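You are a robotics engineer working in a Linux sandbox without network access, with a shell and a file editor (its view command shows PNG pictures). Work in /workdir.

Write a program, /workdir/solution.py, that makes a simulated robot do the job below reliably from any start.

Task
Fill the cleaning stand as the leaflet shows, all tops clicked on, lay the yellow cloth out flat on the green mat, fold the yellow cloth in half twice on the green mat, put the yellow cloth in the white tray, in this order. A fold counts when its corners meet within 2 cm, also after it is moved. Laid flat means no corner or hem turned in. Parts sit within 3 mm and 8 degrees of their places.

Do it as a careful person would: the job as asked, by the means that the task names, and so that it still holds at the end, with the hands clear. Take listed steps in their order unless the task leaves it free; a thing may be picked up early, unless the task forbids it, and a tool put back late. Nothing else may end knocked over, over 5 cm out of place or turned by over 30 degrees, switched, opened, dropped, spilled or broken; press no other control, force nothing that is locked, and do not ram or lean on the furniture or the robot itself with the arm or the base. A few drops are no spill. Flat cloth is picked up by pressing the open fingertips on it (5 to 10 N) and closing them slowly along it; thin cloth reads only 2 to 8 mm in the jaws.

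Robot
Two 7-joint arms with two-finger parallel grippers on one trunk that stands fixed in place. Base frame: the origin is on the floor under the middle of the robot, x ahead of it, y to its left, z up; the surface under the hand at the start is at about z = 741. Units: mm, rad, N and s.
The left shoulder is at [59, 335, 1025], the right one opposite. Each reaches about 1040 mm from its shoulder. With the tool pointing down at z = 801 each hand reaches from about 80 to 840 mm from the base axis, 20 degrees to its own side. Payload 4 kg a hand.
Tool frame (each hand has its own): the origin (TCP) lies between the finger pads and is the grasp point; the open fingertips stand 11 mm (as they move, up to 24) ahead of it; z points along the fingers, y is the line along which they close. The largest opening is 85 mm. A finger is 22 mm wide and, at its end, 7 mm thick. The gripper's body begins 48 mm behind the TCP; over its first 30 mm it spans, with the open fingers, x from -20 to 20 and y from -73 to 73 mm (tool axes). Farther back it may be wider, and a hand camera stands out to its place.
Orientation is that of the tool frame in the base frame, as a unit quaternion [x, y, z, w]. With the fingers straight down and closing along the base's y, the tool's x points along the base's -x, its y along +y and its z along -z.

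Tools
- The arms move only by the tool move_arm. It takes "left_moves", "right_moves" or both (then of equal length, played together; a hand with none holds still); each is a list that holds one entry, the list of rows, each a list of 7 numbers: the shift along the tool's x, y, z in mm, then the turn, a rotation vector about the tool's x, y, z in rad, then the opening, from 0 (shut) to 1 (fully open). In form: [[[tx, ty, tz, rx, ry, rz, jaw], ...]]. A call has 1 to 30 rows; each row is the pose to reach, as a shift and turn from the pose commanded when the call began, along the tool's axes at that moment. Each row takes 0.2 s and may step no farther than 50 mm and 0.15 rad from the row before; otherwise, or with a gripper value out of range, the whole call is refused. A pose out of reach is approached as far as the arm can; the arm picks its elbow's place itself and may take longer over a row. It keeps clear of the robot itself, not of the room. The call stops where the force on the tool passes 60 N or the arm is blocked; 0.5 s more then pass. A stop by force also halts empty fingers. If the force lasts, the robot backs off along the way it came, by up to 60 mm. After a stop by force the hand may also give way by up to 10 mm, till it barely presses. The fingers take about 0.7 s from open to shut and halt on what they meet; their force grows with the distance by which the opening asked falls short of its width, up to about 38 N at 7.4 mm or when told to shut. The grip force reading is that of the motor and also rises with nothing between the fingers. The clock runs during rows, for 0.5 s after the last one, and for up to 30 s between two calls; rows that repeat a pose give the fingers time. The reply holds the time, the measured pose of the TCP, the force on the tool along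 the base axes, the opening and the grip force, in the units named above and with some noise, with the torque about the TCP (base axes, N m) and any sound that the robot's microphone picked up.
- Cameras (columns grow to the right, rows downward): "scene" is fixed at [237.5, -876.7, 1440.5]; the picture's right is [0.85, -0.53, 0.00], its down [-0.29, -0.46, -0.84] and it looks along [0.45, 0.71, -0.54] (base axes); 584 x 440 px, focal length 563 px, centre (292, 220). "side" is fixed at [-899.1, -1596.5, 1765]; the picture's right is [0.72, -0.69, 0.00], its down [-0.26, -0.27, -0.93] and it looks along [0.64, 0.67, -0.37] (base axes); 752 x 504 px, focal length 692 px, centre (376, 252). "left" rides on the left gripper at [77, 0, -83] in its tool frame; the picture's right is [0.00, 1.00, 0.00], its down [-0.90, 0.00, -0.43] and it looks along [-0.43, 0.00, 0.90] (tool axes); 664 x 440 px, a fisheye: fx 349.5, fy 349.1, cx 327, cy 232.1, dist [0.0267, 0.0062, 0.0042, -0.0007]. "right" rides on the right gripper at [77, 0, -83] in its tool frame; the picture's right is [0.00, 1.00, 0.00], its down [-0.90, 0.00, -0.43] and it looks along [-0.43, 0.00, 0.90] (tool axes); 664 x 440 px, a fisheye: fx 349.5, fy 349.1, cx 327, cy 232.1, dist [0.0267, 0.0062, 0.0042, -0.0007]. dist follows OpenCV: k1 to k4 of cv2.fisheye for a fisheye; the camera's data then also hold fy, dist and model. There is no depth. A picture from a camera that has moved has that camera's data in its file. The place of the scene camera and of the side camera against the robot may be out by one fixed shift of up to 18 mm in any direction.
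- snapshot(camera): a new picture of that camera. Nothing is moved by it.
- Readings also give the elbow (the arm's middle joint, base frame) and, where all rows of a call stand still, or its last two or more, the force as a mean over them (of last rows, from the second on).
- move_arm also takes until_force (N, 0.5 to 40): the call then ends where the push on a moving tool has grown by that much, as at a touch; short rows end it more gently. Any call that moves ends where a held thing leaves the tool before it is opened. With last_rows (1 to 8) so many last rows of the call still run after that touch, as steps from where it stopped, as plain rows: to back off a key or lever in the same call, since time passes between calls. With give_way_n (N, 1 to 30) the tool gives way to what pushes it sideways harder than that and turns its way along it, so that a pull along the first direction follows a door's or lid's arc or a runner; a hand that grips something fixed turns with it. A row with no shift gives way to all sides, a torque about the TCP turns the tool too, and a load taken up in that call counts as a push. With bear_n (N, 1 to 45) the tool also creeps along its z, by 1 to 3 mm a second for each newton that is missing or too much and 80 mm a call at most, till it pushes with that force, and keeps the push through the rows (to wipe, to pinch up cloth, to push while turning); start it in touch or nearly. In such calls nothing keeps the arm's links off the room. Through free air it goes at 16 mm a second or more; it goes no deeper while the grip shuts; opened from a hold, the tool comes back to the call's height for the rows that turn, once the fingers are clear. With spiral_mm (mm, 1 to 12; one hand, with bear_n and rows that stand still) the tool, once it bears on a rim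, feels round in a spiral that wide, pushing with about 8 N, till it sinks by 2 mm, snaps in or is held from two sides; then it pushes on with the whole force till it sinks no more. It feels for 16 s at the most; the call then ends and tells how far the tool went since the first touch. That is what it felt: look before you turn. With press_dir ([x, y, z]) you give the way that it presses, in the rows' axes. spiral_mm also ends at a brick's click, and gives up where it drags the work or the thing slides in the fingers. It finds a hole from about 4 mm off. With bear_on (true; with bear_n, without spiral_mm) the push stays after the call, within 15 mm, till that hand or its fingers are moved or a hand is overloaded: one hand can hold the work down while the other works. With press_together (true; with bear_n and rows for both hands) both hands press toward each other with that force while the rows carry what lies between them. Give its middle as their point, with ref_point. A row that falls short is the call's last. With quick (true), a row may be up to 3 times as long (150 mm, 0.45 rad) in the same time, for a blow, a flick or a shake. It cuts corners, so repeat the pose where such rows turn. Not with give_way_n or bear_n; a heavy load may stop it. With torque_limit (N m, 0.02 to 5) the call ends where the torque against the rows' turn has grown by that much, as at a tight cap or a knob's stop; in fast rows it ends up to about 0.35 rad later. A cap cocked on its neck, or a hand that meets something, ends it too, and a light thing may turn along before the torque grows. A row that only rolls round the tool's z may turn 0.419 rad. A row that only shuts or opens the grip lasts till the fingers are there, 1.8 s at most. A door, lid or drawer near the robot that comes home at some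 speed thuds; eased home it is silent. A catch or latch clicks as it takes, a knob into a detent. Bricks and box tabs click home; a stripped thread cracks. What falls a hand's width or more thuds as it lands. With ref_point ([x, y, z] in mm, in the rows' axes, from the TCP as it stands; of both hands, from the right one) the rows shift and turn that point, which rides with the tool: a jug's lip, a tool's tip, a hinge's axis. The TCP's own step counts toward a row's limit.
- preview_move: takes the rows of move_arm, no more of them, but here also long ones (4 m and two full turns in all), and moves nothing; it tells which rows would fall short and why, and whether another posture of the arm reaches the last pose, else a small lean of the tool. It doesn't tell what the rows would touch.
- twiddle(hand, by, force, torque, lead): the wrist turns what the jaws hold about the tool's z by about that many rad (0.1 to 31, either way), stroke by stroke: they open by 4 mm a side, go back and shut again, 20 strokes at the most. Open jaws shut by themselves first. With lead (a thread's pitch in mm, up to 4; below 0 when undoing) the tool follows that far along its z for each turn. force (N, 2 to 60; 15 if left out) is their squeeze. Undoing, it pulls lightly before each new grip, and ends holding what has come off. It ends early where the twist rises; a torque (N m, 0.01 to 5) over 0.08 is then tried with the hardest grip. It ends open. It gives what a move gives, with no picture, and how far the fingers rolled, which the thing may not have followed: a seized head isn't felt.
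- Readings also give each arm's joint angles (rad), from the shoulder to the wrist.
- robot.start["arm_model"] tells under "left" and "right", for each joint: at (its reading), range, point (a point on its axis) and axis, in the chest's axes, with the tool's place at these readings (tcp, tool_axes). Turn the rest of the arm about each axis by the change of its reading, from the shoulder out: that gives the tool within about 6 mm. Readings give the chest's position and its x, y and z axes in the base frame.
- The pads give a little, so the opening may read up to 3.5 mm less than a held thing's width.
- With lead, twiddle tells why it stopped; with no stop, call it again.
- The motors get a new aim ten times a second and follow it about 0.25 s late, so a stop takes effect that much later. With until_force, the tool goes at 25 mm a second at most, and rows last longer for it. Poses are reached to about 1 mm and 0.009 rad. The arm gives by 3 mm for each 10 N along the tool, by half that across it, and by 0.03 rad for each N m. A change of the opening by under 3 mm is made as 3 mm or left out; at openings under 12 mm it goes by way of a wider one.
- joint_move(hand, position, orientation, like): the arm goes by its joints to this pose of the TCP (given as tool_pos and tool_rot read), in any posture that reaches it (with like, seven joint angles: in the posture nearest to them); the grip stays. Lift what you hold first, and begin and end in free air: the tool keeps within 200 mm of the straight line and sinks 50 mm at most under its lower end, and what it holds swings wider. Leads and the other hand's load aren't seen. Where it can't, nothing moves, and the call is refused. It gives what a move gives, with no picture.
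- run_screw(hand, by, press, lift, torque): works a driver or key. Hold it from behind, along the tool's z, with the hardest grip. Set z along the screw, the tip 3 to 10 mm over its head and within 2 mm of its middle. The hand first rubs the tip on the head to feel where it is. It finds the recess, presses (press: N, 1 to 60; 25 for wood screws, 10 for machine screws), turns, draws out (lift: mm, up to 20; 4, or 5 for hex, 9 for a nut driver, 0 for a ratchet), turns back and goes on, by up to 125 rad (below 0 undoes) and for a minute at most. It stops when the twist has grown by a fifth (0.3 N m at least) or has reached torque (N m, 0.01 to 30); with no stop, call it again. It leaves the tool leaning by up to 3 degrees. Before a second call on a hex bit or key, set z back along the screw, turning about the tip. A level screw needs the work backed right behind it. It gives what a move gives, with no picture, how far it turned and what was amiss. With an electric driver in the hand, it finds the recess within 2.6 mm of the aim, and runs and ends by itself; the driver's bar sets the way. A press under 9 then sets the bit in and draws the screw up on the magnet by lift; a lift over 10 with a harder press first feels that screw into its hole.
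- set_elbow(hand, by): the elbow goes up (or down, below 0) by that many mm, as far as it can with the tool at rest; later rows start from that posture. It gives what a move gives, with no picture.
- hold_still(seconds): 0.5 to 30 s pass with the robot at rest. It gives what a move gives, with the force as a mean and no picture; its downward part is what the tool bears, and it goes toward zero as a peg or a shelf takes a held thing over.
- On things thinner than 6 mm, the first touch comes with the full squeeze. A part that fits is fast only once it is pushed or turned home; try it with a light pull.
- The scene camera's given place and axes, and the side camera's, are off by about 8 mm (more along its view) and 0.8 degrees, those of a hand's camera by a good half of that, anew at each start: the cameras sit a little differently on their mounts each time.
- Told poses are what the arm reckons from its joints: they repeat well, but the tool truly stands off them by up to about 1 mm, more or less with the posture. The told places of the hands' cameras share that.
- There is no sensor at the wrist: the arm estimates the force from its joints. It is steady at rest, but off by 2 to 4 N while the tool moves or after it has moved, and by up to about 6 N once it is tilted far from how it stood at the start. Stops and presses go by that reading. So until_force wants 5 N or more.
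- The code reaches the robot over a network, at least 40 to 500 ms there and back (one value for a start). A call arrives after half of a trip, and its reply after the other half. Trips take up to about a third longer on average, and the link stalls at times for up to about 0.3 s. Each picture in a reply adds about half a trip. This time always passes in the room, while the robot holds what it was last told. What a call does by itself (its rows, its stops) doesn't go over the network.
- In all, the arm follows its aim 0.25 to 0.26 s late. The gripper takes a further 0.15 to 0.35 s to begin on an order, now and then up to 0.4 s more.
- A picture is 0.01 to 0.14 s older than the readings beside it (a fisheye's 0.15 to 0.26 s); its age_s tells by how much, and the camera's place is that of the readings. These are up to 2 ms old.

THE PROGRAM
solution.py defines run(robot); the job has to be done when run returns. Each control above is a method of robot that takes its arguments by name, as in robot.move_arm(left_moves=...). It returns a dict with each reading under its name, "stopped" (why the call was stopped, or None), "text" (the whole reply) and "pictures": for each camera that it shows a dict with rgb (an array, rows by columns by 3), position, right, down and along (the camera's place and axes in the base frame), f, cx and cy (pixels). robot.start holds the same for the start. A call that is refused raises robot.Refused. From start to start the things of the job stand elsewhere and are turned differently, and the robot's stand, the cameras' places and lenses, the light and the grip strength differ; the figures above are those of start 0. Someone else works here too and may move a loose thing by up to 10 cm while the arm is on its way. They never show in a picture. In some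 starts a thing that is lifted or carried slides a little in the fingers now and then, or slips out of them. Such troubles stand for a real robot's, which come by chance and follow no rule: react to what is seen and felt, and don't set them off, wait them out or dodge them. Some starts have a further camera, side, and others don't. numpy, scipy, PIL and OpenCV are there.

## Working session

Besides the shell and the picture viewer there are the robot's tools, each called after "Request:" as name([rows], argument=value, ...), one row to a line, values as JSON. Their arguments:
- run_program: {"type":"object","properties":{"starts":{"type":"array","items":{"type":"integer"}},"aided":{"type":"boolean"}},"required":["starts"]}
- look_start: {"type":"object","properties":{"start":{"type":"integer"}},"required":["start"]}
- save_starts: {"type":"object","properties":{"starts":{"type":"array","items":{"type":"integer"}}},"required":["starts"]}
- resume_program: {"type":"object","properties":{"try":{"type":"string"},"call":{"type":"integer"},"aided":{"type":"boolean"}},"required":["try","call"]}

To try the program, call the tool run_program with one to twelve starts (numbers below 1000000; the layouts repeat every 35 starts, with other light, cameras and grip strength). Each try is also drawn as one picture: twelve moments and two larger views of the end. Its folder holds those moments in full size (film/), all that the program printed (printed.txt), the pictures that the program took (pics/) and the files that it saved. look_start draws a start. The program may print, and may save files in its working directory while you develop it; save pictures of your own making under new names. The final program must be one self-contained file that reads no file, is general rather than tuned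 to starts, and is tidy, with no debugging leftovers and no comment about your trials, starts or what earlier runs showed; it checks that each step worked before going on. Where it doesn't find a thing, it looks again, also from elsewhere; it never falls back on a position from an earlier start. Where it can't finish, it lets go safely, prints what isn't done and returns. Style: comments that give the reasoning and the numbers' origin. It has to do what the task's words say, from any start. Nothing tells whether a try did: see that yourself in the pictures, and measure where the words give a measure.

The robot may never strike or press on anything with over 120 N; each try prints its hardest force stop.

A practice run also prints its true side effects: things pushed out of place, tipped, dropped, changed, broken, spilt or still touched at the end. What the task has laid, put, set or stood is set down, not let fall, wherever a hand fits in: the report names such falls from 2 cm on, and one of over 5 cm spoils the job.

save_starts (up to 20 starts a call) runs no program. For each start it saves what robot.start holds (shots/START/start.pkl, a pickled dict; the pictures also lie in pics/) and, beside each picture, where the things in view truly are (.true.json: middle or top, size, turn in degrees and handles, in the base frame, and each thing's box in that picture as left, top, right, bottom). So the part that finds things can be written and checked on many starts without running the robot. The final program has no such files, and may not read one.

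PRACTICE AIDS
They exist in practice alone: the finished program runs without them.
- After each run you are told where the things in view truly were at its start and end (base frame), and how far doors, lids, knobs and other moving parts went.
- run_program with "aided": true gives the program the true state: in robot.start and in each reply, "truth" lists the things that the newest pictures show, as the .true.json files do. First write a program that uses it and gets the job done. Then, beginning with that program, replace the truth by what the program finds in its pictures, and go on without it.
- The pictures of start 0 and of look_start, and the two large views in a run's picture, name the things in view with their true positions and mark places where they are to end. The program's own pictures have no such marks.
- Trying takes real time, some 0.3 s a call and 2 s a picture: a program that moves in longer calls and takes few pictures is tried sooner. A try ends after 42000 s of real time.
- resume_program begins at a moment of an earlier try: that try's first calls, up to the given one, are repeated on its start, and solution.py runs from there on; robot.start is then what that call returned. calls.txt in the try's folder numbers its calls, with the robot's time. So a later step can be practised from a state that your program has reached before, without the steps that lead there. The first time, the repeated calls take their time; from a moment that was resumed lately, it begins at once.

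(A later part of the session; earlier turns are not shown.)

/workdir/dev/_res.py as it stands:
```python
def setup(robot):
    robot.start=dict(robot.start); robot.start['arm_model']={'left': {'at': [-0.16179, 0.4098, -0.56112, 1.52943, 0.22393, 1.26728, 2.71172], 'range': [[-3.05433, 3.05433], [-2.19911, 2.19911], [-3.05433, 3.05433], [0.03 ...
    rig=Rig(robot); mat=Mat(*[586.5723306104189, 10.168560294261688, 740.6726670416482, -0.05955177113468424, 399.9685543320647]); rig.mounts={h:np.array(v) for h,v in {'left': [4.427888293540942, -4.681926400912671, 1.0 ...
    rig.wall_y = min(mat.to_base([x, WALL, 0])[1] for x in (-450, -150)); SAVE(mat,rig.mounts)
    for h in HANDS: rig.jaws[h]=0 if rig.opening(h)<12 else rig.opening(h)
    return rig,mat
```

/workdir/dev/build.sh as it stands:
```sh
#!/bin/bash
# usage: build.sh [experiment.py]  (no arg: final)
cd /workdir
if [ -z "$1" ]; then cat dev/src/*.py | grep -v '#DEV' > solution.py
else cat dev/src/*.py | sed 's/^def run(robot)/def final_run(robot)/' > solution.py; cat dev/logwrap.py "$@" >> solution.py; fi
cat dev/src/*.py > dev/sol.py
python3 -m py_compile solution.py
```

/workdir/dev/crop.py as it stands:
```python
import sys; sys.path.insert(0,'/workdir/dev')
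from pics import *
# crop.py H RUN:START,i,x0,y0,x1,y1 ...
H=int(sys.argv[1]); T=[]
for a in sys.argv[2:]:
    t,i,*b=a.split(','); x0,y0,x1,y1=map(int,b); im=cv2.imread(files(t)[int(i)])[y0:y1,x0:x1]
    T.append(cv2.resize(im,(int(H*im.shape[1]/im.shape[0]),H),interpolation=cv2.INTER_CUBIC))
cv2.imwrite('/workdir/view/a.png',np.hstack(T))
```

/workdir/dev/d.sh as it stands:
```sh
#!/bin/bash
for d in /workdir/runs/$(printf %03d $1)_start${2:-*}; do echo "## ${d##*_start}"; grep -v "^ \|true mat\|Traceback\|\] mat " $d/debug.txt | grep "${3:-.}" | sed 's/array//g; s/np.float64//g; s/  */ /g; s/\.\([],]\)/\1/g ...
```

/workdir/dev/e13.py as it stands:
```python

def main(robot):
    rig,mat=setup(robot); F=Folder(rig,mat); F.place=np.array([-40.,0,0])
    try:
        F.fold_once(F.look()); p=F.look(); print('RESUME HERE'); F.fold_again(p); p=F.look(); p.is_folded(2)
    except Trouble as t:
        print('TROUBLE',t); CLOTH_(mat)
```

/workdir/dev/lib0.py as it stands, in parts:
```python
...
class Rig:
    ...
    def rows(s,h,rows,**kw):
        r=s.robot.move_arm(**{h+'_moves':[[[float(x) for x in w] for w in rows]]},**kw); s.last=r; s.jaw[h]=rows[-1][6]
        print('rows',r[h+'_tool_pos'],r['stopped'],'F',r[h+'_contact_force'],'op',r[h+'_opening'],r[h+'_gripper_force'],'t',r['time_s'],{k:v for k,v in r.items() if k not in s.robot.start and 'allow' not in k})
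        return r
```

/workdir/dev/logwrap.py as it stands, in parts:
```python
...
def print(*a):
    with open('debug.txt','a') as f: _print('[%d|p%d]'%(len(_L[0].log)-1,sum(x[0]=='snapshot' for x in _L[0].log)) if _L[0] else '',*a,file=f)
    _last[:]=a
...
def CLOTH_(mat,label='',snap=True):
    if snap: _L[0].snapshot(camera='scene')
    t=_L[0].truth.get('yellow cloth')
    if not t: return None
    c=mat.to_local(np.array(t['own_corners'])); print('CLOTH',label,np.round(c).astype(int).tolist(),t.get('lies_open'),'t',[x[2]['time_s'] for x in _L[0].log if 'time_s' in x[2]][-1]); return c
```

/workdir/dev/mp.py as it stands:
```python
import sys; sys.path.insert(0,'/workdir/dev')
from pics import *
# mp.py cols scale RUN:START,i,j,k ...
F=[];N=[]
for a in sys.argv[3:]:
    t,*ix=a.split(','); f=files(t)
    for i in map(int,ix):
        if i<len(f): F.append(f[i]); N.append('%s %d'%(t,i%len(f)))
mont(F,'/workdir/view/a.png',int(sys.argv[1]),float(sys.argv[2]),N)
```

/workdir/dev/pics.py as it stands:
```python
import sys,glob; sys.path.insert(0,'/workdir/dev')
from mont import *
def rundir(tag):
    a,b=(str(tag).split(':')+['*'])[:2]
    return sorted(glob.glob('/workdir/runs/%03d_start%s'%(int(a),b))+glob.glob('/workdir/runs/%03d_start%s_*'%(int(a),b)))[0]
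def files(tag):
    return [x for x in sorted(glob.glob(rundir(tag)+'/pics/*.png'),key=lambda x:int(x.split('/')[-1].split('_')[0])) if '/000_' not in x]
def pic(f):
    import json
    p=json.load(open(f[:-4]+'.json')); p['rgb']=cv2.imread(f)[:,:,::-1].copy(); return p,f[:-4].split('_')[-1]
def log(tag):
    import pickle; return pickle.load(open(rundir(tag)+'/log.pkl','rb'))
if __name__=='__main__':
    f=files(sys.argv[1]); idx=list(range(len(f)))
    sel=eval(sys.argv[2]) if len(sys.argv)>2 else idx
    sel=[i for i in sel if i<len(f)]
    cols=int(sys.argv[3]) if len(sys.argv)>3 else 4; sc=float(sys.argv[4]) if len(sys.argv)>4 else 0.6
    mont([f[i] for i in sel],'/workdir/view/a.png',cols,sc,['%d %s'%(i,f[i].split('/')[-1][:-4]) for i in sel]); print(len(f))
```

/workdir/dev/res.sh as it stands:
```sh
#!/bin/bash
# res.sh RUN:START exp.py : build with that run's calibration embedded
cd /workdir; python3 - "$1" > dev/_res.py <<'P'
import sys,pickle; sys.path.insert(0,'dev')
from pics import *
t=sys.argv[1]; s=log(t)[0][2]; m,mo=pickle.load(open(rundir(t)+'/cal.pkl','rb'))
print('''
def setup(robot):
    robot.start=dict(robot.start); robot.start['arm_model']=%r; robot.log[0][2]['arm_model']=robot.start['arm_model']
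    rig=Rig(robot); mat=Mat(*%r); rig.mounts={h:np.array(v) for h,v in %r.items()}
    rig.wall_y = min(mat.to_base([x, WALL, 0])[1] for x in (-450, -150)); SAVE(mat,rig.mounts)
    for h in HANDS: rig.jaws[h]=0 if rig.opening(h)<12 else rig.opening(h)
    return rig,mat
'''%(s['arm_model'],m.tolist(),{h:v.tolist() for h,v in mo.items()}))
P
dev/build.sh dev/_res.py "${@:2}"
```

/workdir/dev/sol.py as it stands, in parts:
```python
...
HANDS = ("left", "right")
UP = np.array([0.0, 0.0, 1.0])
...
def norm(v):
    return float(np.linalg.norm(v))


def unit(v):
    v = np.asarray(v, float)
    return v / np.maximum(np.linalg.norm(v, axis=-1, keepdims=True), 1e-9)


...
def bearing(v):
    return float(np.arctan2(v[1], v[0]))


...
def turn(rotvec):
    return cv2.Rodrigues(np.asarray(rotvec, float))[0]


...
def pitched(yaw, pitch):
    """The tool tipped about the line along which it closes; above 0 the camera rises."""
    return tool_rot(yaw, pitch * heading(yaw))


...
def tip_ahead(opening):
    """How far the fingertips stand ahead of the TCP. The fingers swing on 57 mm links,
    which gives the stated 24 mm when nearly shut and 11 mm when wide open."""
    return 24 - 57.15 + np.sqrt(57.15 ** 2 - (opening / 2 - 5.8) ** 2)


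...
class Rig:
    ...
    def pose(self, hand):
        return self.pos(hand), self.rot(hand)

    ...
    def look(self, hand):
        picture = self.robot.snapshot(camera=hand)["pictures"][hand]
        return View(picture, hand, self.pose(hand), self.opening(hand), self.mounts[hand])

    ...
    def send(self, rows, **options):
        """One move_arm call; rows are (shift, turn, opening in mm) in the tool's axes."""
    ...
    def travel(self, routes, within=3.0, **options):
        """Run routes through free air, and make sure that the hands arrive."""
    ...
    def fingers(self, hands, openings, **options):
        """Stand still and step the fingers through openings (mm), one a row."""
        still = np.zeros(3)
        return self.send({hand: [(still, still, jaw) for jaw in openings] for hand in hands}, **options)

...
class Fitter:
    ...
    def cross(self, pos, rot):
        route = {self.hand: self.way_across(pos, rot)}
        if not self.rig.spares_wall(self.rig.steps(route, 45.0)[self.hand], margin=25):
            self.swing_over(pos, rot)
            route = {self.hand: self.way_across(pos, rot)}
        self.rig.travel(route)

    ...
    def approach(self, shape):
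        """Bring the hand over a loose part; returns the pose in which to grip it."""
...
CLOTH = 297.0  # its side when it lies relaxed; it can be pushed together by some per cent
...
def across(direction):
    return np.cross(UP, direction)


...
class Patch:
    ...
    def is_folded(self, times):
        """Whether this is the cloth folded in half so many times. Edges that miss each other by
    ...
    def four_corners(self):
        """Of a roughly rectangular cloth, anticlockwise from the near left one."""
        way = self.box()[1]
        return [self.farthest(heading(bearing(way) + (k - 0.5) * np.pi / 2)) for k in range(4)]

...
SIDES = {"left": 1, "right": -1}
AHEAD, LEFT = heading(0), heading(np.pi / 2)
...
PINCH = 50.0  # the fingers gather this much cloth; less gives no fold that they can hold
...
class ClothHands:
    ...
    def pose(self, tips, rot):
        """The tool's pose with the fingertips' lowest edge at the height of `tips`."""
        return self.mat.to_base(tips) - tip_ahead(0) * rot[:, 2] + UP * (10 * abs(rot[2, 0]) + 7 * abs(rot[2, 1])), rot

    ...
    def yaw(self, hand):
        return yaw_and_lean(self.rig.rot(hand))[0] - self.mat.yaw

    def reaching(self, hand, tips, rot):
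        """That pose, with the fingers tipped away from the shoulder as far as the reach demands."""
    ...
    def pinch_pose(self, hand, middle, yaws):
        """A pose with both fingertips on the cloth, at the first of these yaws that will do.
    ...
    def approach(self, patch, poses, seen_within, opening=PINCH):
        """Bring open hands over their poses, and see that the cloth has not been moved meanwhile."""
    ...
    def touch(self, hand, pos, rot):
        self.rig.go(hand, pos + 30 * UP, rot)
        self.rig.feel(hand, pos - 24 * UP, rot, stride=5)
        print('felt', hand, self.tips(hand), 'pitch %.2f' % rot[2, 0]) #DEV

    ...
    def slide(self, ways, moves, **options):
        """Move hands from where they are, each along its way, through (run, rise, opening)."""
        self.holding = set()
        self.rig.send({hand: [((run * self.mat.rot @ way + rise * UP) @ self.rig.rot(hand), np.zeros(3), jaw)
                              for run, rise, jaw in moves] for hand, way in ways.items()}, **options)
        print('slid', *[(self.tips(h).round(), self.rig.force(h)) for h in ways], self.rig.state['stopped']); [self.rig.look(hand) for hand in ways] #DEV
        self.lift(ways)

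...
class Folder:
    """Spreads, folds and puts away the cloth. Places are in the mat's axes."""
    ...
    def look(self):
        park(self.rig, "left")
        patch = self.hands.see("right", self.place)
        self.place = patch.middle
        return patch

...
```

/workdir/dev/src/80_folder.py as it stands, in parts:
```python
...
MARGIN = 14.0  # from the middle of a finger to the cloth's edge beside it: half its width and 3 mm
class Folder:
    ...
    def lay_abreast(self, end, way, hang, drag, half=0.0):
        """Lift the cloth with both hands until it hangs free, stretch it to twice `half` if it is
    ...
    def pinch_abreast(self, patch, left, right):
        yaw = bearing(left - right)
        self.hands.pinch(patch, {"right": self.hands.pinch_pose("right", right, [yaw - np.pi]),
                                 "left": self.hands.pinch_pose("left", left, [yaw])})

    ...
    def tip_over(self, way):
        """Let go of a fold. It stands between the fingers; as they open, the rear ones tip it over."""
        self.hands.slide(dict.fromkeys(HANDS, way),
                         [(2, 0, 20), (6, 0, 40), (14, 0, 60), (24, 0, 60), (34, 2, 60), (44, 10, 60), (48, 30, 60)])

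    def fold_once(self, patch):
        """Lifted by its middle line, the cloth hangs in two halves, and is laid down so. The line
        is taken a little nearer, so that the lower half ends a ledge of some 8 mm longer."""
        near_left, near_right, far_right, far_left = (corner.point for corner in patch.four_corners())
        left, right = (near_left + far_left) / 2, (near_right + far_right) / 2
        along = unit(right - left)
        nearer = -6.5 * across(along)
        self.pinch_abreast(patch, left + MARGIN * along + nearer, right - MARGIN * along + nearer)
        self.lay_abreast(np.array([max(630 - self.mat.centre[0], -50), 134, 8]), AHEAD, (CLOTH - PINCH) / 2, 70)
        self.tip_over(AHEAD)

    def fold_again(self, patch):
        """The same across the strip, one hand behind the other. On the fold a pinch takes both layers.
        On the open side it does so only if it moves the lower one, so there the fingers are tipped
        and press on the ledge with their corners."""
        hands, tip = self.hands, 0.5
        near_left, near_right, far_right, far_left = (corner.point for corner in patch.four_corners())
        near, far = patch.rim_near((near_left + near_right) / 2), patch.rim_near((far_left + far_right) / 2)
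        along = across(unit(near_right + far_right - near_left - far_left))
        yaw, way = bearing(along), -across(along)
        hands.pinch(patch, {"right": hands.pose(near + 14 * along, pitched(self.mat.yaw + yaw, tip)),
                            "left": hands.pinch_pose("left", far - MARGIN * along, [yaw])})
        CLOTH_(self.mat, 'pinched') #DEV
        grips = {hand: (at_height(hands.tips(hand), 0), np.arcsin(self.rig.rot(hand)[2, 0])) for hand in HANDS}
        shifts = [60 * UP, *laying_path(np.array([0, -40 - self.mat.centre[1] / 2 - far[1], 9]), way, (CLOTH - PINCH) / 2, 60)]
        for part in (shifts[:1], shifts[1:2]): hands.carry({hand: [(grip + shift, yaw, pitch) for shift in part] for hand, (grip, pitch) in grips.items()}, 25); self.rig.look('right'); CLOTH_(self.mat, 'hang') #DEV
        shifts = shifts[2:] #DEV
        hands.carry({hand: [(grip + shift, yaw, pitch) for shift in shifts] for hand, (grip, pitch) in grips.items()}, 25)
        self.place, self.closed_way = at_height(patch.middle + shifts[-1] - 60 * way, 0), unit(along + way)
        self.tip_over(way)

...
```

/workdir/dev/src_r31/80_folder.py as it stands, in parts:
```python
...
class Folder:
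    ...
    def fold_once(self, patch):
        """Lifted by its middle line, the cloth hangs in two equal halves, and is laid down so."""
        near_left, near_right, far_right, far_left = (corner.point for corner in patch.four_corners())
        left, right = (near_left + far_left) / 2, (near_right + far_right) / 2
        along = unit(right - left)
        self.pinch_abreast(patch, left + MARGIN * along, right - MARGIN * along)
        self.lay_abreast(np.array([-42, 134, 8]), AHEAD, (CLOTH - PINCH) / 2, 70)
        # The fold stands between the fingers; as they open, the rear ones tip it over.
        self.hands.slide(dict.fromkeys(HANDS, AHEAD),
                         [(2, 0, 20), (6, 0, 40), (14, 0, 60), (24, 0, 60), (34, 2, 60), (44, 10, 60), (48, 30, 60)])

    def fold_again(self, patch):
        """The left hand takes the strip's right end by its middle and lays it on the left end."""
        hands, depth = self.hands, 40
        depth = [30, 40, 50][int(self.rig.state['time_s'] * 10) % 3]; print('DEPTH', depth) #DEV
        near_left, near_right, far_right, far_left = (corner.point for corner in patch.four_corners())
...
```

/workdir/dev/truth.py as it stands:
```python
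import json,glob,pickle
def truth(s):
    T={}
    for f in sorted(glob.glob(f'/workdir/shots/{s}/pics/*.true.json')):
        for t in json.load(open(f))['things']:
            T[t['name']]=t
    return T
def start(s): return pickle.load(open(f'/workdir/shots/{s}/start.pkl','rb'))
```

Request:
resume_program(try="022_start0", call=238, aided=true)

```text
start 0: the program ran to its end; ended at 781 s after 72 calls; force stops 0; side effects: none; picture: runs/032_start0/film.png
truly, at the start (base frame, mm): screen spray bottle middle [447.0, 433.0, 783.0], turned -11.0 degrees; dust blower bulb middle [584.0, 410.0, 780.0], turned -148.0 degrees; glue remover bottle middle [454.0, 357.0, 773.0], turned -65.0 degrees; swab tube middle [455.0, 510.0, 776.0], turned -33.0 degrees; lens brush middle [438.0, 301.0, 774.0], turned -79.0 degrees; spray cap middle [518.0, 258.0, 752.0], turned 13.0 degrees; blower nozzle middle [590.0, 303.0, 747.0], turned -52.0 degrees; dropper cap middle [519.0, 337.0, 748.0], turned -89.0 degrees; swab cap middle [444.0, 252.0, 748.0], turned 75.0 degrees; yellow cloth middle [495.0, -374.0, 758.0], its own corners [[580.0, -338.0, 740.0], [553.0, -418.0, 740.0], [424.0, -395.0, 740.0], [416.0, -272.0, 740.0]], 29% lying open; green mat top [586.0, 11.0, 741.0], turned -93.0 degrees; tray top [771.0, -354.0, 743.0], turned -55.0 degrees; cleaning stand middle [675.0, 336.0, 754.0], turned -93.0 degrees
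truly, at the end (base frame, mm): screen spray bottle middle [447.0, 433.0, 783.0], turned -11.0 degrees; dust blower bulb middle [584.0, 410.0, 780.0], turned -148.0 degrees; glue remover bottle middle [454.0, 357.0, 773.0], turned -65.0 degrees; swab tube middle [455.0, 510.0, 776.0], turned -33.0 degrees; lens brush middle [438.0, 301.0, 774.0], turned -79.0 degrees; spray cap middle [518.0, 258.0, 752.0], turned 13.0 degrees; blower nozzle middle [590.0, 303.0, 747.0], turned -52.0 degrees; dropper cap middle [519.0, 337.0, 748.0], turned -89.0 degrees; swab cap middle [444.0, 252.0, 748.0], turned 75.0 degrees; yellow cloth middle [574.0, 19.0, 747.0], its own corners [[512.0, 104.0, 744.0], [518.0, 100.0, 742.0], [499.0, 69.0, 742.0], [518.0, 104.0, 745.0]], 28% lying open; green mat top [586.0, 11.0, 741.0], turned -93.0 degrees; tray top [771.0, -354.0, 743.0], turned -55.0 degrees
real 233 s; folded? 2 [10.5 12.5] 0.9530841048478458 28 1.0571276573791486
```

```bash
cd /workdir; dev/d.sh 32 0 '' 170; ls runs/032_start0/pics/*.png | wc -l; python3 dev/mp.py 4 0.55 32:0,11,12,13,14,16,18,19,22
```

```text
## 0
[5|p1] patch True 0.99 box [296. 305] [298. 295. 299. 296] [0.6 0.6 0.5 0.3]
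[5|p1] CLOTH [[127, 137, 1], [123, -160, 1], [-169, -155, 1], [-167, 138, 1]] 0.99 t 645.3
[11|p2] still 1.0737051792828685 502
[12|p3] still 0.6127167630057804 519
[14|p3] felt right [ -28.61 -146.83 -0.83] pitch 0.00
[16|p3] felt left [-26.28 123.08 -0.6 ] pitch 0.00
[17|p3] pinched ('right', 2.4, (2.2)) ('left', 9.2, (2.5))
[21|p5] widen 0.0 133.71350604620878 133.71350604620878
[21|p5] abreast 133.85295852103303 [ 1. -0.1 -0.9] [ 0.4 -1.3 0.2]
[22|p6] CLOTH hang [[-142, 149, 42], [-133, -145, 47], [-145, -143, 46], [-144, 154, 60]] 0.11 t 683.1
[24|p6] slid (([ 92, 135, 38]), ([ 1.8, 0.9, -0.4])) (([ 90, -134, 36]), ([-0.2, 1.1, 0.3])) None
[32|p9] patch True 0.52 box [152. 305] [303. 150. 302. 150] [0.8 0.8 0.3 0.5]
[32|p9] CLOTH [[-86, 151, 1], [-86, -146, 3], [-89, -142, 4], [-72, 157, 3]] 0.52 t 705.9
[32|p9] RESUME HERE
[47|p10] still 0.5261044176706827 747
[48|p11] still 1.0951638065522622 641
[50|p11] felt right [-75.82 2.24 0.02] pitch 0.48
[52|p11] felt left [46.22 1.58 -0.41] pitch 0.00
[53|p11] pinched ('right', 4.0, (2.3)) ('left', 2.0, (2.6))
[56|p14] CLOTH pinched [[-84, 132, 1], [-90, -127, 4], [-94, -115, 3], [-70, 136, 3]] 0.44 t 752.9
[59|p16] CLOTH hang [[-88, 116, 1], [-94, -109, 4], [-99, -95, 3], [-77, 119, 3]] 0.4 t 755.3
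[62|p18] CLOTH hang [[-74, 132, 44], [-78, 126, 44], [-85, 119, 61], [-69, 149, 53]] 0.1 t 758.5
[64|p18] slid (([ 49, -94, 39]), ([-0.3, 0.9, 1.1])) (([-73, -92, 39]), ([ 1.3, 0. , -0.8])) None
[72|p21] patch True 0.28 box [159. 161] [156. 144. 156. 142] [1.1 0.4 0.9 0.4]
[72|p21] CLOTH [[-80, 89, 3], [-74, 86, 1], [-91, 54, 1], [-74, 90, 4]] 0.28 t 780.6
[72|p21] folded? 2 [10.5 12.5] 0.9530841048478458 28 1.0571276573791486
22
```

View /workdir/view/a.png

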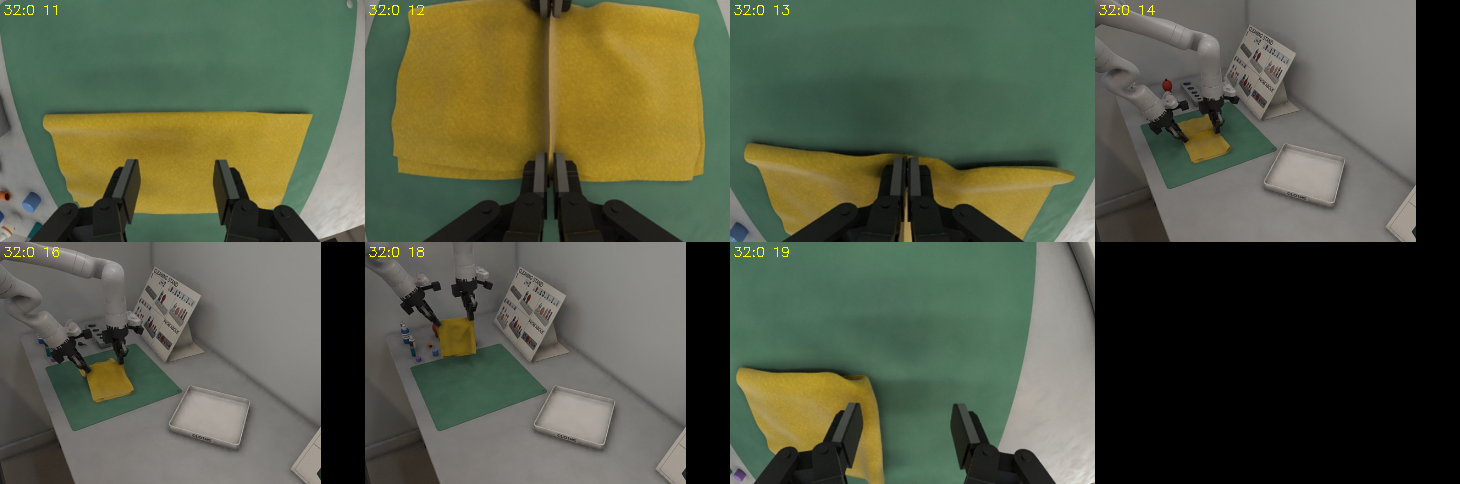

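```bash
cd /workdir; python3 dev/crop.py 400 32:0,12,30,0,640,400 32:0,15,100,0,560,400 32:0,21,220,80,460,280; cp view/a.png view/b.png; python3 dev/crop.py 400 32:0,4,130,100,530,440 32:0,5,130,100,530,440 32:0,18,120,50,300,230; python3 -c "
import cv2,numpy as np
a=cv2.imread('view/a.png');b=cv2.imread('view/b.png');w=max(a.shape[1],b.shape[1])
cv2.imwrite('view/a.png',np.vstack([np.pad(x,((0,0),(0,w-x.shape[1]),(0,0))) for x in (b,a)]))"
```

```text
(no output)
```

View /workdir/view/a.png

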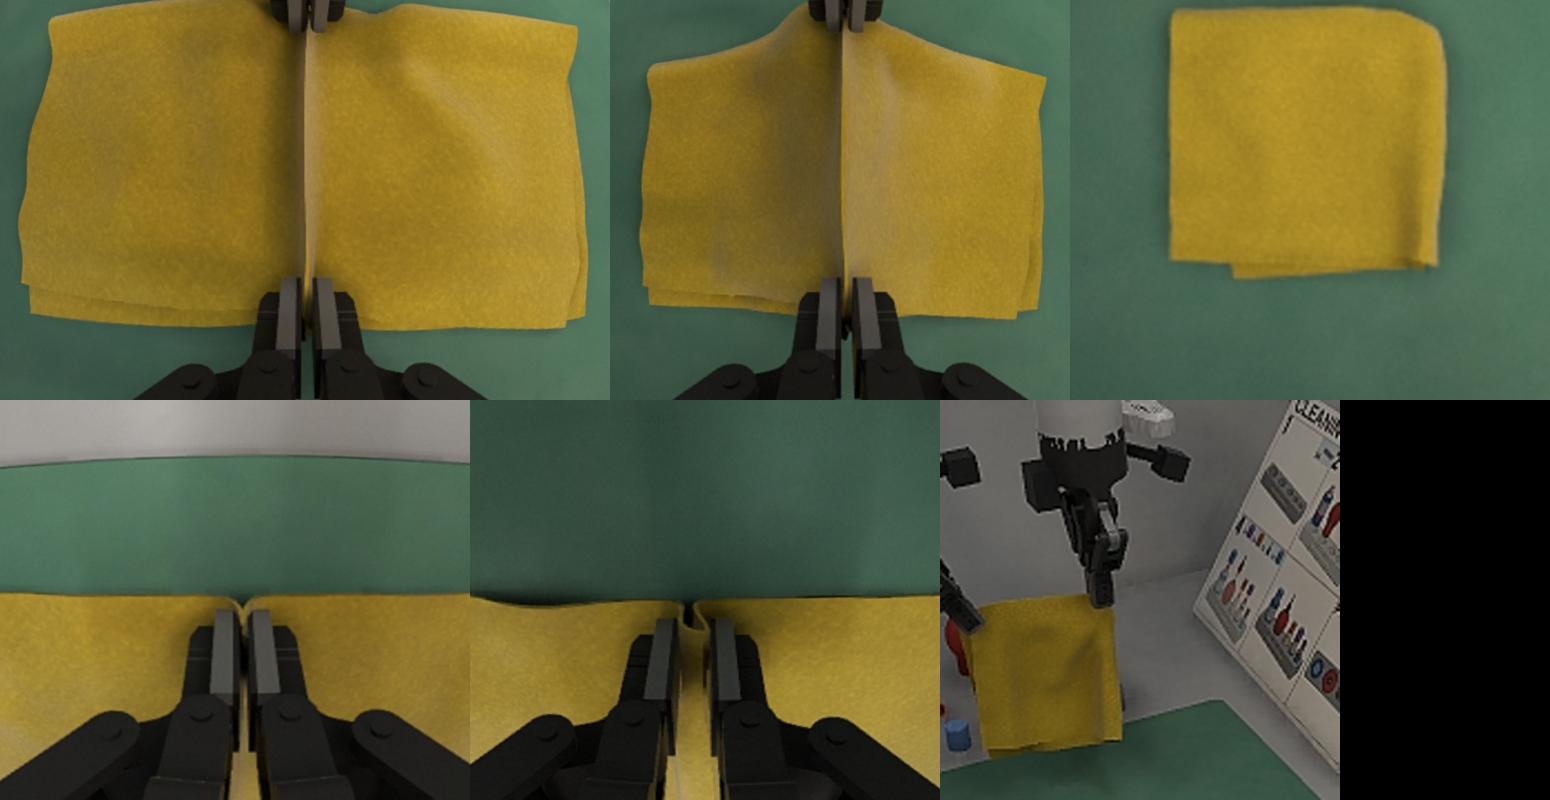

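```bash
cd /workdir
python3 - <<'E'
p='/workdir/dev/src/80_folder.py'; s=open(p).read()
s=s.replace('''        nearer = -6.5 * across(along)
        self.pinch_abreast(patch, left + MARGIN * along + nearer, right - MARGIN * along + nearer)
        self.lay_abreast(np.array([max(630 - self.mat.centre[0], -50), 134, 8]), AHEAD, (CLOTH - PINCH) / 2, 70)
        self.tip_over(AHEAD)
''','''        self.pinch_abreast(patch, left + MARGIN * along, right - MARGIN * along)
        end = max(630 - self.mat.centre[0], -50)
        self.lay_abreast(np.array([end, 134, 8]), AHEAD, (CLOTH - PINCH) / 2, 70)
        self.tip_over(AHEAD)
        CLOTH_(self.mat, 'before shift') #DEV
        for hand, side in SIDES.items():
            self.rig.jaws[hand] = 20
            self.hands.touch(hand, *self.hands.pinch_pose(hand, np.array([end - 60, 100 * side, 0]), [side * np.pi / 2]))
        self.hands.slide(dict.fromkeys(HANDS, AHEAD), [(run, 0, 20) for run in (0, 0, 3, 6, 9, 12, 12, 12)], bear_n=5)
''').replace('far - MARGIN * along, [yaw]','far - 3 * along, [yaw]')
open(p,'w').write(s)
E
dev/res.sh 22:0 dev/e13.py
```

```text
(no output)
```

Request:
resume_program(try="022_start0", call=238, aided=true)

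```text
start 0: the program ran to its end; ended at 783 s after 72 calls; force stops 0; side effects: none; picture: runs/033_start0/film.png
truly, at the start (base frame, mm): screen spray bottle middle [447.0, 433.0, 783.0], turned -11.0 degrees; dust blower bulb middle [584.0, 410.0, 780.0], turned -148.0 degrees; glue remover bottle middle [454.0, 357.0, 773.0], turned -65.0 degrees; swab tube middle [455.0, 510.0, 776.0], turned -33.0 degrees; lens brush middle [438.0, 301.0, 774.0], turned -79.0 degrees; spray cap middle [518.0, 258.0, 752.0], turned 13.0 degrees; blower nozzle middle [590.0, 303.0, 747.0], turned -52.0 degrees; dropper cap middle [519.0, 337.0, 748.0], turned -89.0 degrees; swab cap middle [444.0, 252.0, 748.0], turned 75.0 degrees; yellow cloth middle [495.0, -374.0, 758.0], its own corners [[580.0, -338.0, 740.0], [553.0, -418.0, 740.0], [424.0, -395.0, 740.0], [416.0, -272.0, 740.0]], 29% lying open; green mat top [586.0, 11.0, 741.0], turned -93.0 degrees; tray top [771.0, -354.0, 743.0], turned -55.0 degrees; cleaning stand middle [675.0, 336.0, 754.0], turned -93.0 degrees
truly, at the end (base frame, mm): screen spray bottle middle [447.0, 433.0, 783.0], turned -11.0 degrees; dust blower bulb middle [584.0, 410.0, 780.0], turned -148.0 degrees; glue remover bottle middle [454.0, 357.0, 773.0], turned -65.0 degrees; swab tube middle [455.0, 510.0, 776.0], turned -33.0 degrees; lens brush middle [438.0, 301.0, 774.0], turned -79.0 degrees; spray cap middle [518.0, 258.0, 752.0], turned 13.0 degrees; blower nozzle middle [590.0, 303.0, 747.0], turned -52.0 degrees; dropper cap middle [519.0, 337.0, 748.0], turned -89.0 degrees; swab cap middle [444.0, 252.0, 748.0], turned 75.0 degrees; yellow cloth middle [621.0, 38.0, 750.0], its own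 corners [[630.0, 155.0, 742.0], [755.0, 83.0, 742.0], [508.0, 88.0, 742.0], [524.0, 101.0, 742.0]], 37% lying open; green mat top [586.0, 11.0, 741.0], turned -93.0 degrees; tray top [771.0, -354.0, 743.0], turned -55.0 degrees
real 294 s; folded? 2 [ 47.85 112.5 ] 0.6357584151727678 792 2.175567552297196
```

```bash
cd /workdir; dev/d.sh 33 0 '' 170 | grep -v still
```

```text
## 0
[5|p1] patch True 0.99 box [296. 305] [297. 295. 299. 296] [0.5 0.6 0.5 0.3]
[5|p1] CLOTH [[127, 137, 1], [123, -160, 1], [-169, -155, 1], [-167, 138, 1]] 0.99 t 645.3
[14|p3] felt right [ -21.69 -147.09 -0.8 ] pitch 0.00
[16|p3] felt left [-20.14 123.18 -0.61] pitch 0.00
[17|p3] pinched ('right', 2.4, (2.0)) ('left', 2.4, (2.1))
[21|p5] widen 0.0 133.8570997946024 133.8570997946024
[21|p5] abreast 134.37444718629305 [ 2.1 -0.3 -0.1] [3.2 0.4 2.1]
[22|p6] CLOTH hang [[-138, 150, 44], [-134, -145, 46], [-150, -147, 44], [-142, 150, 45]] 0.09 t 681.1
[24|p6] slid (([ 92, 134, 38]), ([1.1, 1.3, 0.1])) (([ 91, -136, 38]), ([ 0.3, -0.4, 0.7])) None
[28|p9] CLOTH before shift [[-83, 151, 1], [-85, -146, 2], [-89, -148, 5], [-87, 151, 3]] 0.53 t 689.9
[30|p9] felt left [-15.74 99.67 2.95] pitch 0.00
[32|p9] felt right [-16.65 -99.9 2.77] pitch 0.00
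[33|p9] slid (([-4, 99, 3]), ([-2.5, -1.1, 5.3])) (([ -6, -99, 3]), ([-1.9, 2. , 5.6])) None
[41|p12] patch True 0.51 box [151. 301] [299. 148. 299. 148] [0.2 0.3 0.4 0.3]
[41|p12] CLOTH [[-79, 150, 1], [-77, -147, 3], [-78, -147, 5], [-76, 150, 3]] 0.53 t 719.1
[41|p12] RESUME HERE
[50|p14] felt right [-65.17 1.69 0.73] pitch 0.48
[52|p14] felt left [65.23 -0.53 -0.71] pitch 0.00
[53|p14] pinched ('right', 3.6, (3.1)) ('left', 2.0, (2.8))
[56|p17] CLOTH pinched [[-56, 147, 1], [-75, -139, 4], [-84, -125, 3], [-61, 133, 3]] 0.46 t 753.5
[59|p19] CLOTH hang [[-57, 140, 1], [-69, -127, 4], [-92, -99, 1], [-69, 119, 3]] 0.44 t 756.2
[62|p21] CLOTH hang [[12, 145, 1], [106, 101, 1], [-85, 127, 55], [-65, 134, 46]] 0.14 t 760.2
[64|p21] slid (([ 64, -96, 39]), ([0.9, 0.9, 0.1])) (([-60, -92, 38]), ([0.3, 0.5, 0.3])) None
[72|p24] patch True 0.37 box [196. 261] [241. 0. 288. 162] [1.5 0.5 0.5 2.2]
[72|p24] CLOTH [[35, 147, 1], [164, 83, 1], [-83, 73, 1], [-68, 87, 1]] 0.37 t 783.1
[72|p24] folded? 2 [ 47.85 112.5 ] 0.6357584151727678 792 2.175567552297196
```

```bash
cd /workdir; python3 dev/mp.py 3 0.75 33:0,13,15,16,18,21,14
```

```text
(no output)
```

View /workdir/view/a.png

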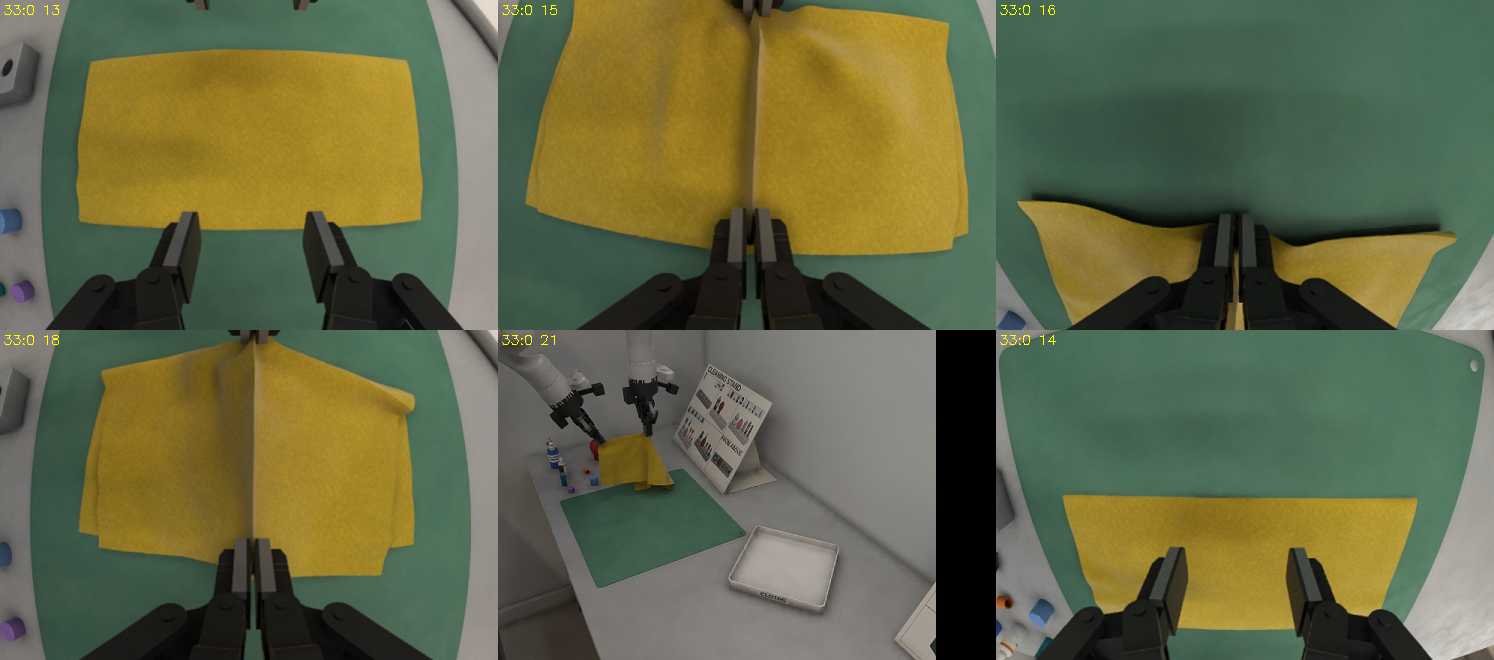

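```bash
cd /workdir
cp dev/src_r31/80_folder.py dev/src_r31/70_clothsight.py dev/src/; python3 dev/mp.py 3 0.7 31:2,48,49,50 31:21,52,53,54 31:24,70,71,72
```

```text
(no output)
```

View /workdir/view/a.png

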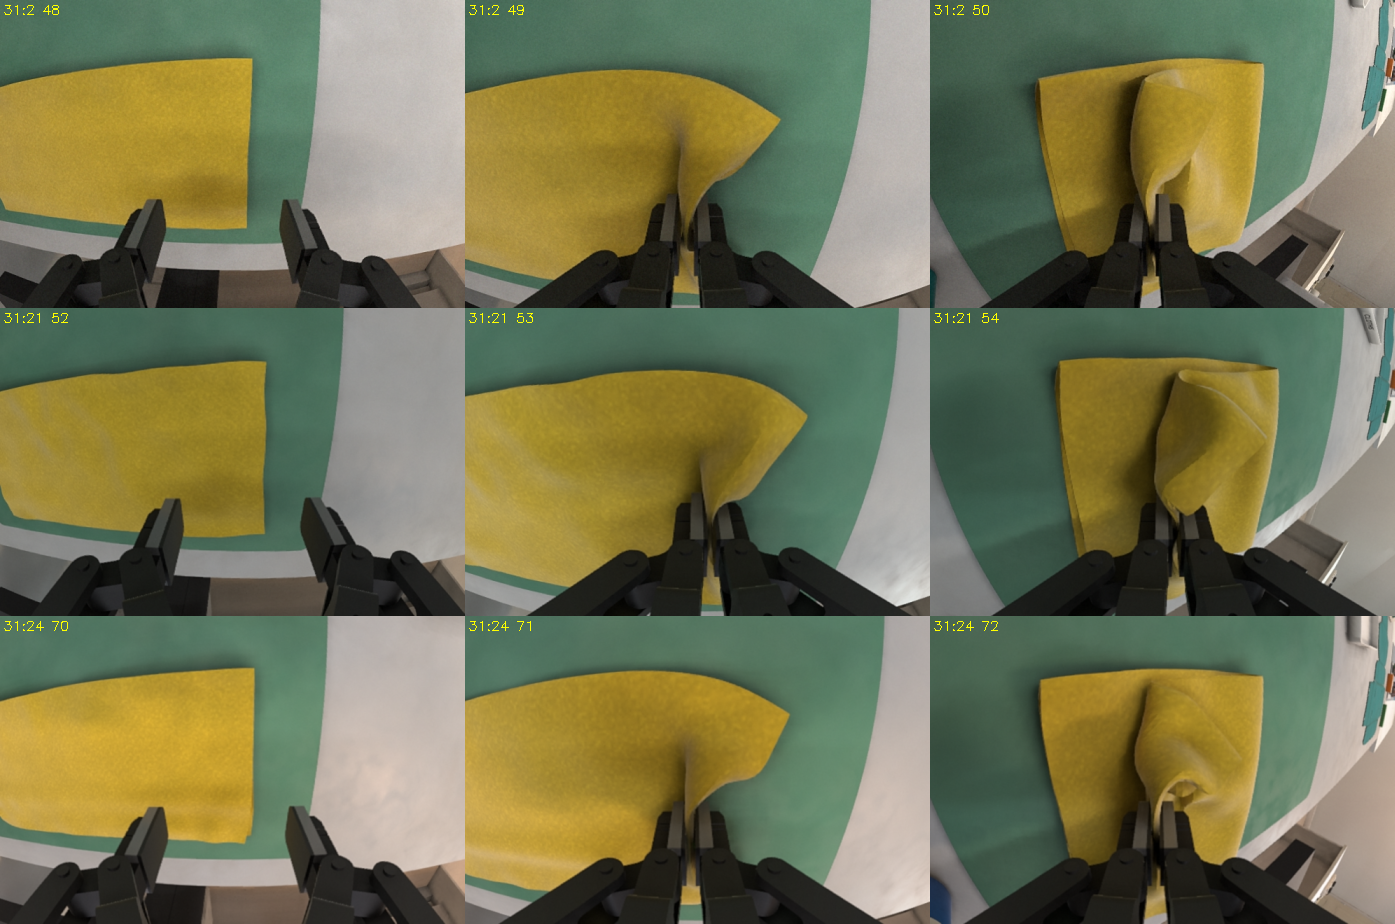

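```bash
cd /workdir/dev; cat t_tray.py | head -40; python3 - <<'E'
from truth import *
import numpy as np
R=[]
for s in range(35):
    t=truth(s); m=t['green mat']; tr=t['tray']
    c=np.array(m.get('centre',m.get('top'))); y=(m['yaw']+45)%90-45; a=np.radians(y); d=np.array(tr.get('centre',tr.get('top')))-c
    R.append((int(c[0]),int(c[1]),int(y),s,int(d[0]*np.cos(a)+d[1]*np.sin(a)),int(-d[0]*np.sin(a)+d[1]*np.cos(a)),int((tr['yaw']-y+45)%90-45)))
print('mat x,y,yaw, start, tray x,y,yaw(local)'); print(*sorted(R),sep=' ')
E
```

```text
from truth import *
from sol import *
def towing_path(start, way, end, out):
    first, last = at_height(start,0) - 160 * way, end - (160 + 90) * out
    reach = 0.36 * norm(last - first)
    t = np.linspace(0, 1, 11)[1:, None]
    points = np.array([first, first + reach * way, last - reach * out, last])[:,None]
    while len(points) > 2:
        points = (1 - t) * points[:-1] + t * points[1:]
    ways = unit(points[1] - points[0])
    return [*zip((1 - t) * points[0] + t * points[1] + 160 * ways, ways), *((end - run * out, out) for run in (60, 30, 0))]
class R: pass
T_=[]
for s in range(35):
    T=truth(s); r=R(); r.start=start(s); rig=Rig(r)
    m,t=T['green mat'],T['white tray'] if 'white tray' in T else T['tray']
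    mc=np.array(m.get('top') or m.get('centre')); myaw=wrap(4*np.radians(m['yaw']))/4
    mat=Mat(*mc,myaw,400); H=ClothHands(rig,mat)
    c=at_height(mat.to_local(np.array(t.get('centre') or t.get('top'))),0); ty=np.radians(t['yaw'])-myaw
    out=[]; im=np.full((200,230,3),255,np.uint8); px=lambda p:np.rint(np.stack([(230-p[...,1])/3.3,(420-p[...,0])/3.3],-1)).astype(np.int32)
    cv2.polylines(im,[px(np.array([c+150*heading(ty+np.pi/4+k*np.pi/2) for k in range(4)]))],True,(0,0,0)); cv2.rectangle(im,tuple(px(np.array([200,200.]))),tuple(px(np.array([-200,-200.]))),(0,160,0))
    cv2.rectangle(im,tuple(px(np.array([420,400.]))),tuple(px(np.array([225,10.]))),(0,0,0))
    for k in range(4):
        b=wrap(ty+k*np.pi/2+np.pi/4)
        if not -2.2<b<-0.1: continue
        ls=[]
        for p,w in towing_path(np.array([-13,-12,0.]),heading(-np.pi/4),c+75*heading(b),heading(b)):
            pos,rot=H.reaching('right',p+30*UP,pitched(myaw+bearing(w)+np.pi/2,0))
            l=yaw_and_lean(rot)[1]@mat.rot; ls.append((l@w,l@across(w)))
            col=(255,0,0) if b<-1.1 else (0,0,255)
            cv2.circle(im,tuple(px(p)),2,col,-1); cv2.circle(im,tuple(px(p-75*w+106*across(w))),0,col,-1)
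        ls=np.array(ls)
        out.append('%4.0f: max %.2f end roll %.2f pitch %.2f'%(np.degrees(b),np.linalg.norm(ls,axis=1).max(),*ls[-1]))
    print('%2d'%s,c[:2].round(),' | '.join(sorted(out,key=lambda x:float(x[:4])))); cv2.putText(im,str(s),(200,190),0,0.5,(0,0,0)); T_.append(im)
cv2.imwrite('../view/a.png',np.vstack([np.hstack(T_[k:k+7]) for k in range(0,35,7)]))
mat x,y,yaw, start, tray x,y,yaw(local)
(569, 17, 2, 30, 285, -305, 23) (570, -34, -6, 29, 224, -356, -11) (575, 53, 1, 14, 158, -347, 23) (576, 101, 5, 34, 195, -354, 17) (579, -69, -5, 4, 240, -320, 20) (581, 25, 5, 6, 123, -381, -2) (584, -15, -4, 16, 133, -378, 9) (584, 97, -6, 8, 294, -305, 12) (586, 11, -3, 0, 203, -354, 38) (588, 10, 4, 18, 288, -315, 17) (589, -37, -4, 23, 124, -382, 14) (589, -32, -1, 31, 170, -344, 0) (590, -25, 0, 15, 168, -336, 6) (591, 12, 3, 33, 234, -337, -5) (598, -8, 0, 10, 245, -328, 10) (602, -22, -5, 19, 254, -332, 33) (608, -64, -3, 13, 263, -305, 34) (609, 102, 7, 17, 285, -274, -33) (610, -22, -6, 7, 166, -363, -11) (620, 6, 1, 9, 234, -328, 4) (620, 23, -7, 20, 241, -325, 7) (624, -89, -4, 24, 161, -368, 6) (625, -33, -6, 26, 225, -345, 37) (625, -23, -1, 22, 267, -333, -25) (636, 48, 7, 1, 273, -317, 25) (636, 101, -2, 28, 209, -356, 17) (638, 7, -1, 12, 205, -328, 32) (643, -2, 1, 27, 123, -364, -12) (650, 62, 5, 2, 223, -329, 30) (651, -45, -1, 5, 166, -352, 17) (655, 37, -5, 11, 234, -332, 33) (661, 55, 6, 32, 170, -365, -9) (669, 61, 5, 3, 173, -376, -11) (687, 9, 4, 21, 185, -357, -14) (699, 51, 4, 25, 305, -276, -24)
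```

```bash
cd /workdir; cat > dev/e14.py <<'E'

def main(robot):
    rig,mat=setup(robot); F=Folder(rig,mat); H=F.hands; F.place=np.array([-60.,0,0])
    patch=F.look()
    nl,nr,fr,fl=(c.point for c in patch.four_corners())
    way=unit(nl+fl-nr-fr); along=-across(way); yaw=mat.yaw+bearing(along); W=mat.rot@way
    opening=DEPTH+11
    ends={'left':(nr+INS*along,nl+INS*along,PITCH),'right':(fr-16*along,fl-16*along,0)}
    poses={}
    for h,(a,b,p) in ends.items():
        pos,rot=H.pose(a+(DEPTH-opening/2)*way,pitched(yaw,p))
        rolled=turn(np.cross(W,UP)*1.6/opening)@rot
        poses[h]=(pos+tip_ahead(opening)*(rot-rolled)[:,2],rolled)
    H.approach(patch,poses,150,opening)
    for h in poses: H.touch(h,*poses[h])
    rig.send({h:[((opening-j)/2*W@rig.rot(h),np.zeros(3),j) for j in (opening,opening,*np.linspace(opening,0,15),0,0,0)] for h in poses},bear_n=8)
    print('pinched',[(h,rig.opening(h)) for h in poses]); [rig.look(h) for h in HANDS]; CLOTH_(mat,'',False)
    arc={}
    for h,(a,b,p) in ends.items():
        r=norm(b-a)/2-DEPTH
        arc[h]=[H.reaching(h,(a+b)/2-r*np.cos(t)*unit(b-a)+(4+0.85*r*np.sin(t))*UP,turn(np.cross(W,UP)*-ROLL[h]*max(t-1,0)/2.05)@pitched(yaw,p)) for t in np.linspace(0.2,3.05,13)]
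    rig.travel(arc,stride=15); [rig.look(h) for h in HANDS]; CLOTH_(mat,'arc',False)
    rig.fingers(HANDS,[10,20,30,40,40,40,40]); [rig.look(h) for h in HANDS]; CLOTH_(mat,'open',False)
    H.slide(dict.fromkeys(HANDS,way),[(run,max(run-30,0)/3,40) for run in np.linspace(6,54,9)])
    p=F.look(); p.is_folded(2)
E
echo "DEPTH,INS,PITCH,ROLL=32,14,0.35,{'left':0.6,'right':0.0}" > dev/_p.py; dev/res.sh 22:0 dev/_p.py dev/e14.py
```

```text
(no output)
```

Request:
resume_program(try="033_start0", call=28, aided=true)

```text
start 0: the program ran to its end; ended at 99 s after 15 calls; force stops 0; side effects: none; picture: runs/034_start0/film.png
truly, at the start (base frame, mm): screen spray bottle middle [447.0, 433.0, 783.0], turned -11.0 degrees; dust blower bulb middle [584.0, 410.0, 780.0], turned -148.0 degrees; glue remover bottle middle [454.0, 357.0, 773.0], turned -65.0 degrees; swab tube middle [455.0, 510.0, 776.0], turned -33.0 degrees; lens brush middle [438.0, 301.0, 774.0], turned -79.0 degrees; spray cap middle [518.0, 258.0, 752.0], turned 13.0 degrees; blower nozzle middle [590.0, 303.0, 747.0], turned -52.0 degrees; dropper cap middle [519.0, 337.0, 748.0], turned -89.0 degrees; swab cap middle [444.0, 252.0, 748.0], turned 75.0 degrees; yellow cloth middle [495.0, -374.0, 758.0], its own corners [[580.0, -338.0, 740.0], [553.0, -418.0, 740.0], [424.0, -395.0, 740.0], [416.0, -272.0, 740.0]], 29% lying open; green mat top [586.0, 11.0, 741.0], turned -93.0 degrees; tray top [771.0, -354.0, 743.0], turned -55.0 degrees; cleaning stand middle [675.0, 336.0, 754.0], turned -93.0 degrees
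truly, at the end (base frame, mm): screen spray bottle middle [447.0, 433.0, 783.0], turned -11.0 degrees; dust blower bulb middle [584.0, 410.0, 780.0], turned -148.0 degrees; glue remover bottle middle [454.0, 357.0, 773.0], turned -65.0 degrees; swab tube middle [455.0, 510.0, 776.0], turned -33.0 degrees; lens brush middle [438.0, 301.0, 774.0], turned -79.0 degrees; spray cap middle [518.0, 258.0, 752.0], turned 13.0 degrees; blower nozzle middle [590.0, 303.0, 747.0], turned -52.0 degrees; dropper cap middle [519.0, 337.0, 748.0], turned -89.0 degrees; swab cap middle [444.0, 252.0, 748.0], turned 75.0 degrees; yellow cloth middle [495.0, -374.0, 758.0], its own corners [[580.0, -338.0, 740.0], [553.0, -418.0, 740.0], [424.0, -395.0, 740.0], [416.0, -272.0, 740.0]], 29% lying open; green mat top [586.0, 11.0, 741.0], turned -93.0 degrees; tray top [771.0, -354.0, 743.0], turned -55.0 degrees; white tray middle [771.0, -354.0, 752.0], turned -55.0 degrees; teal mailer left inner wall middle [487.0, -597.0, 741.0], turned to 0.0 degrees (shut 90.0, open 0.0); teal mailer left wall top middle [485.0, -634.0, 741.0], turned to 0.0 degrees (shut 90.0, open 0.0); teal mailer left front ear middle [382.0, -674.0, 741.0], turned to -0.0 degrees (shut 90.0, open 0.0)
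truly, parts that move: teal mailer left inner wall turns from 90 (shut) to 0 (open) degrees: 0 at the start, 0 to 0 on the way, 0 at the end; teal mailer left wall top turns from 90 (shut) to 0 (open) degrees: 0 at the start, 0 to 0 on the way, 0 at the end; teal mailer left front ear turns from 90 (shut) to 0 (open) degrees: -0 at the start, -0 to -0 on the way, -0 at the end; teal mailer left outer wall turns from 90 (shut) to 0 (open) degrees: 0 at the start, 0 to 0 on the way, 0 at the end
  raise Trouble(f"a hand stays {miss:.0f} mm short of its aim")
<run_path>.Trouble: a hand stays 36 mm short of its aim

real 20 s;
```

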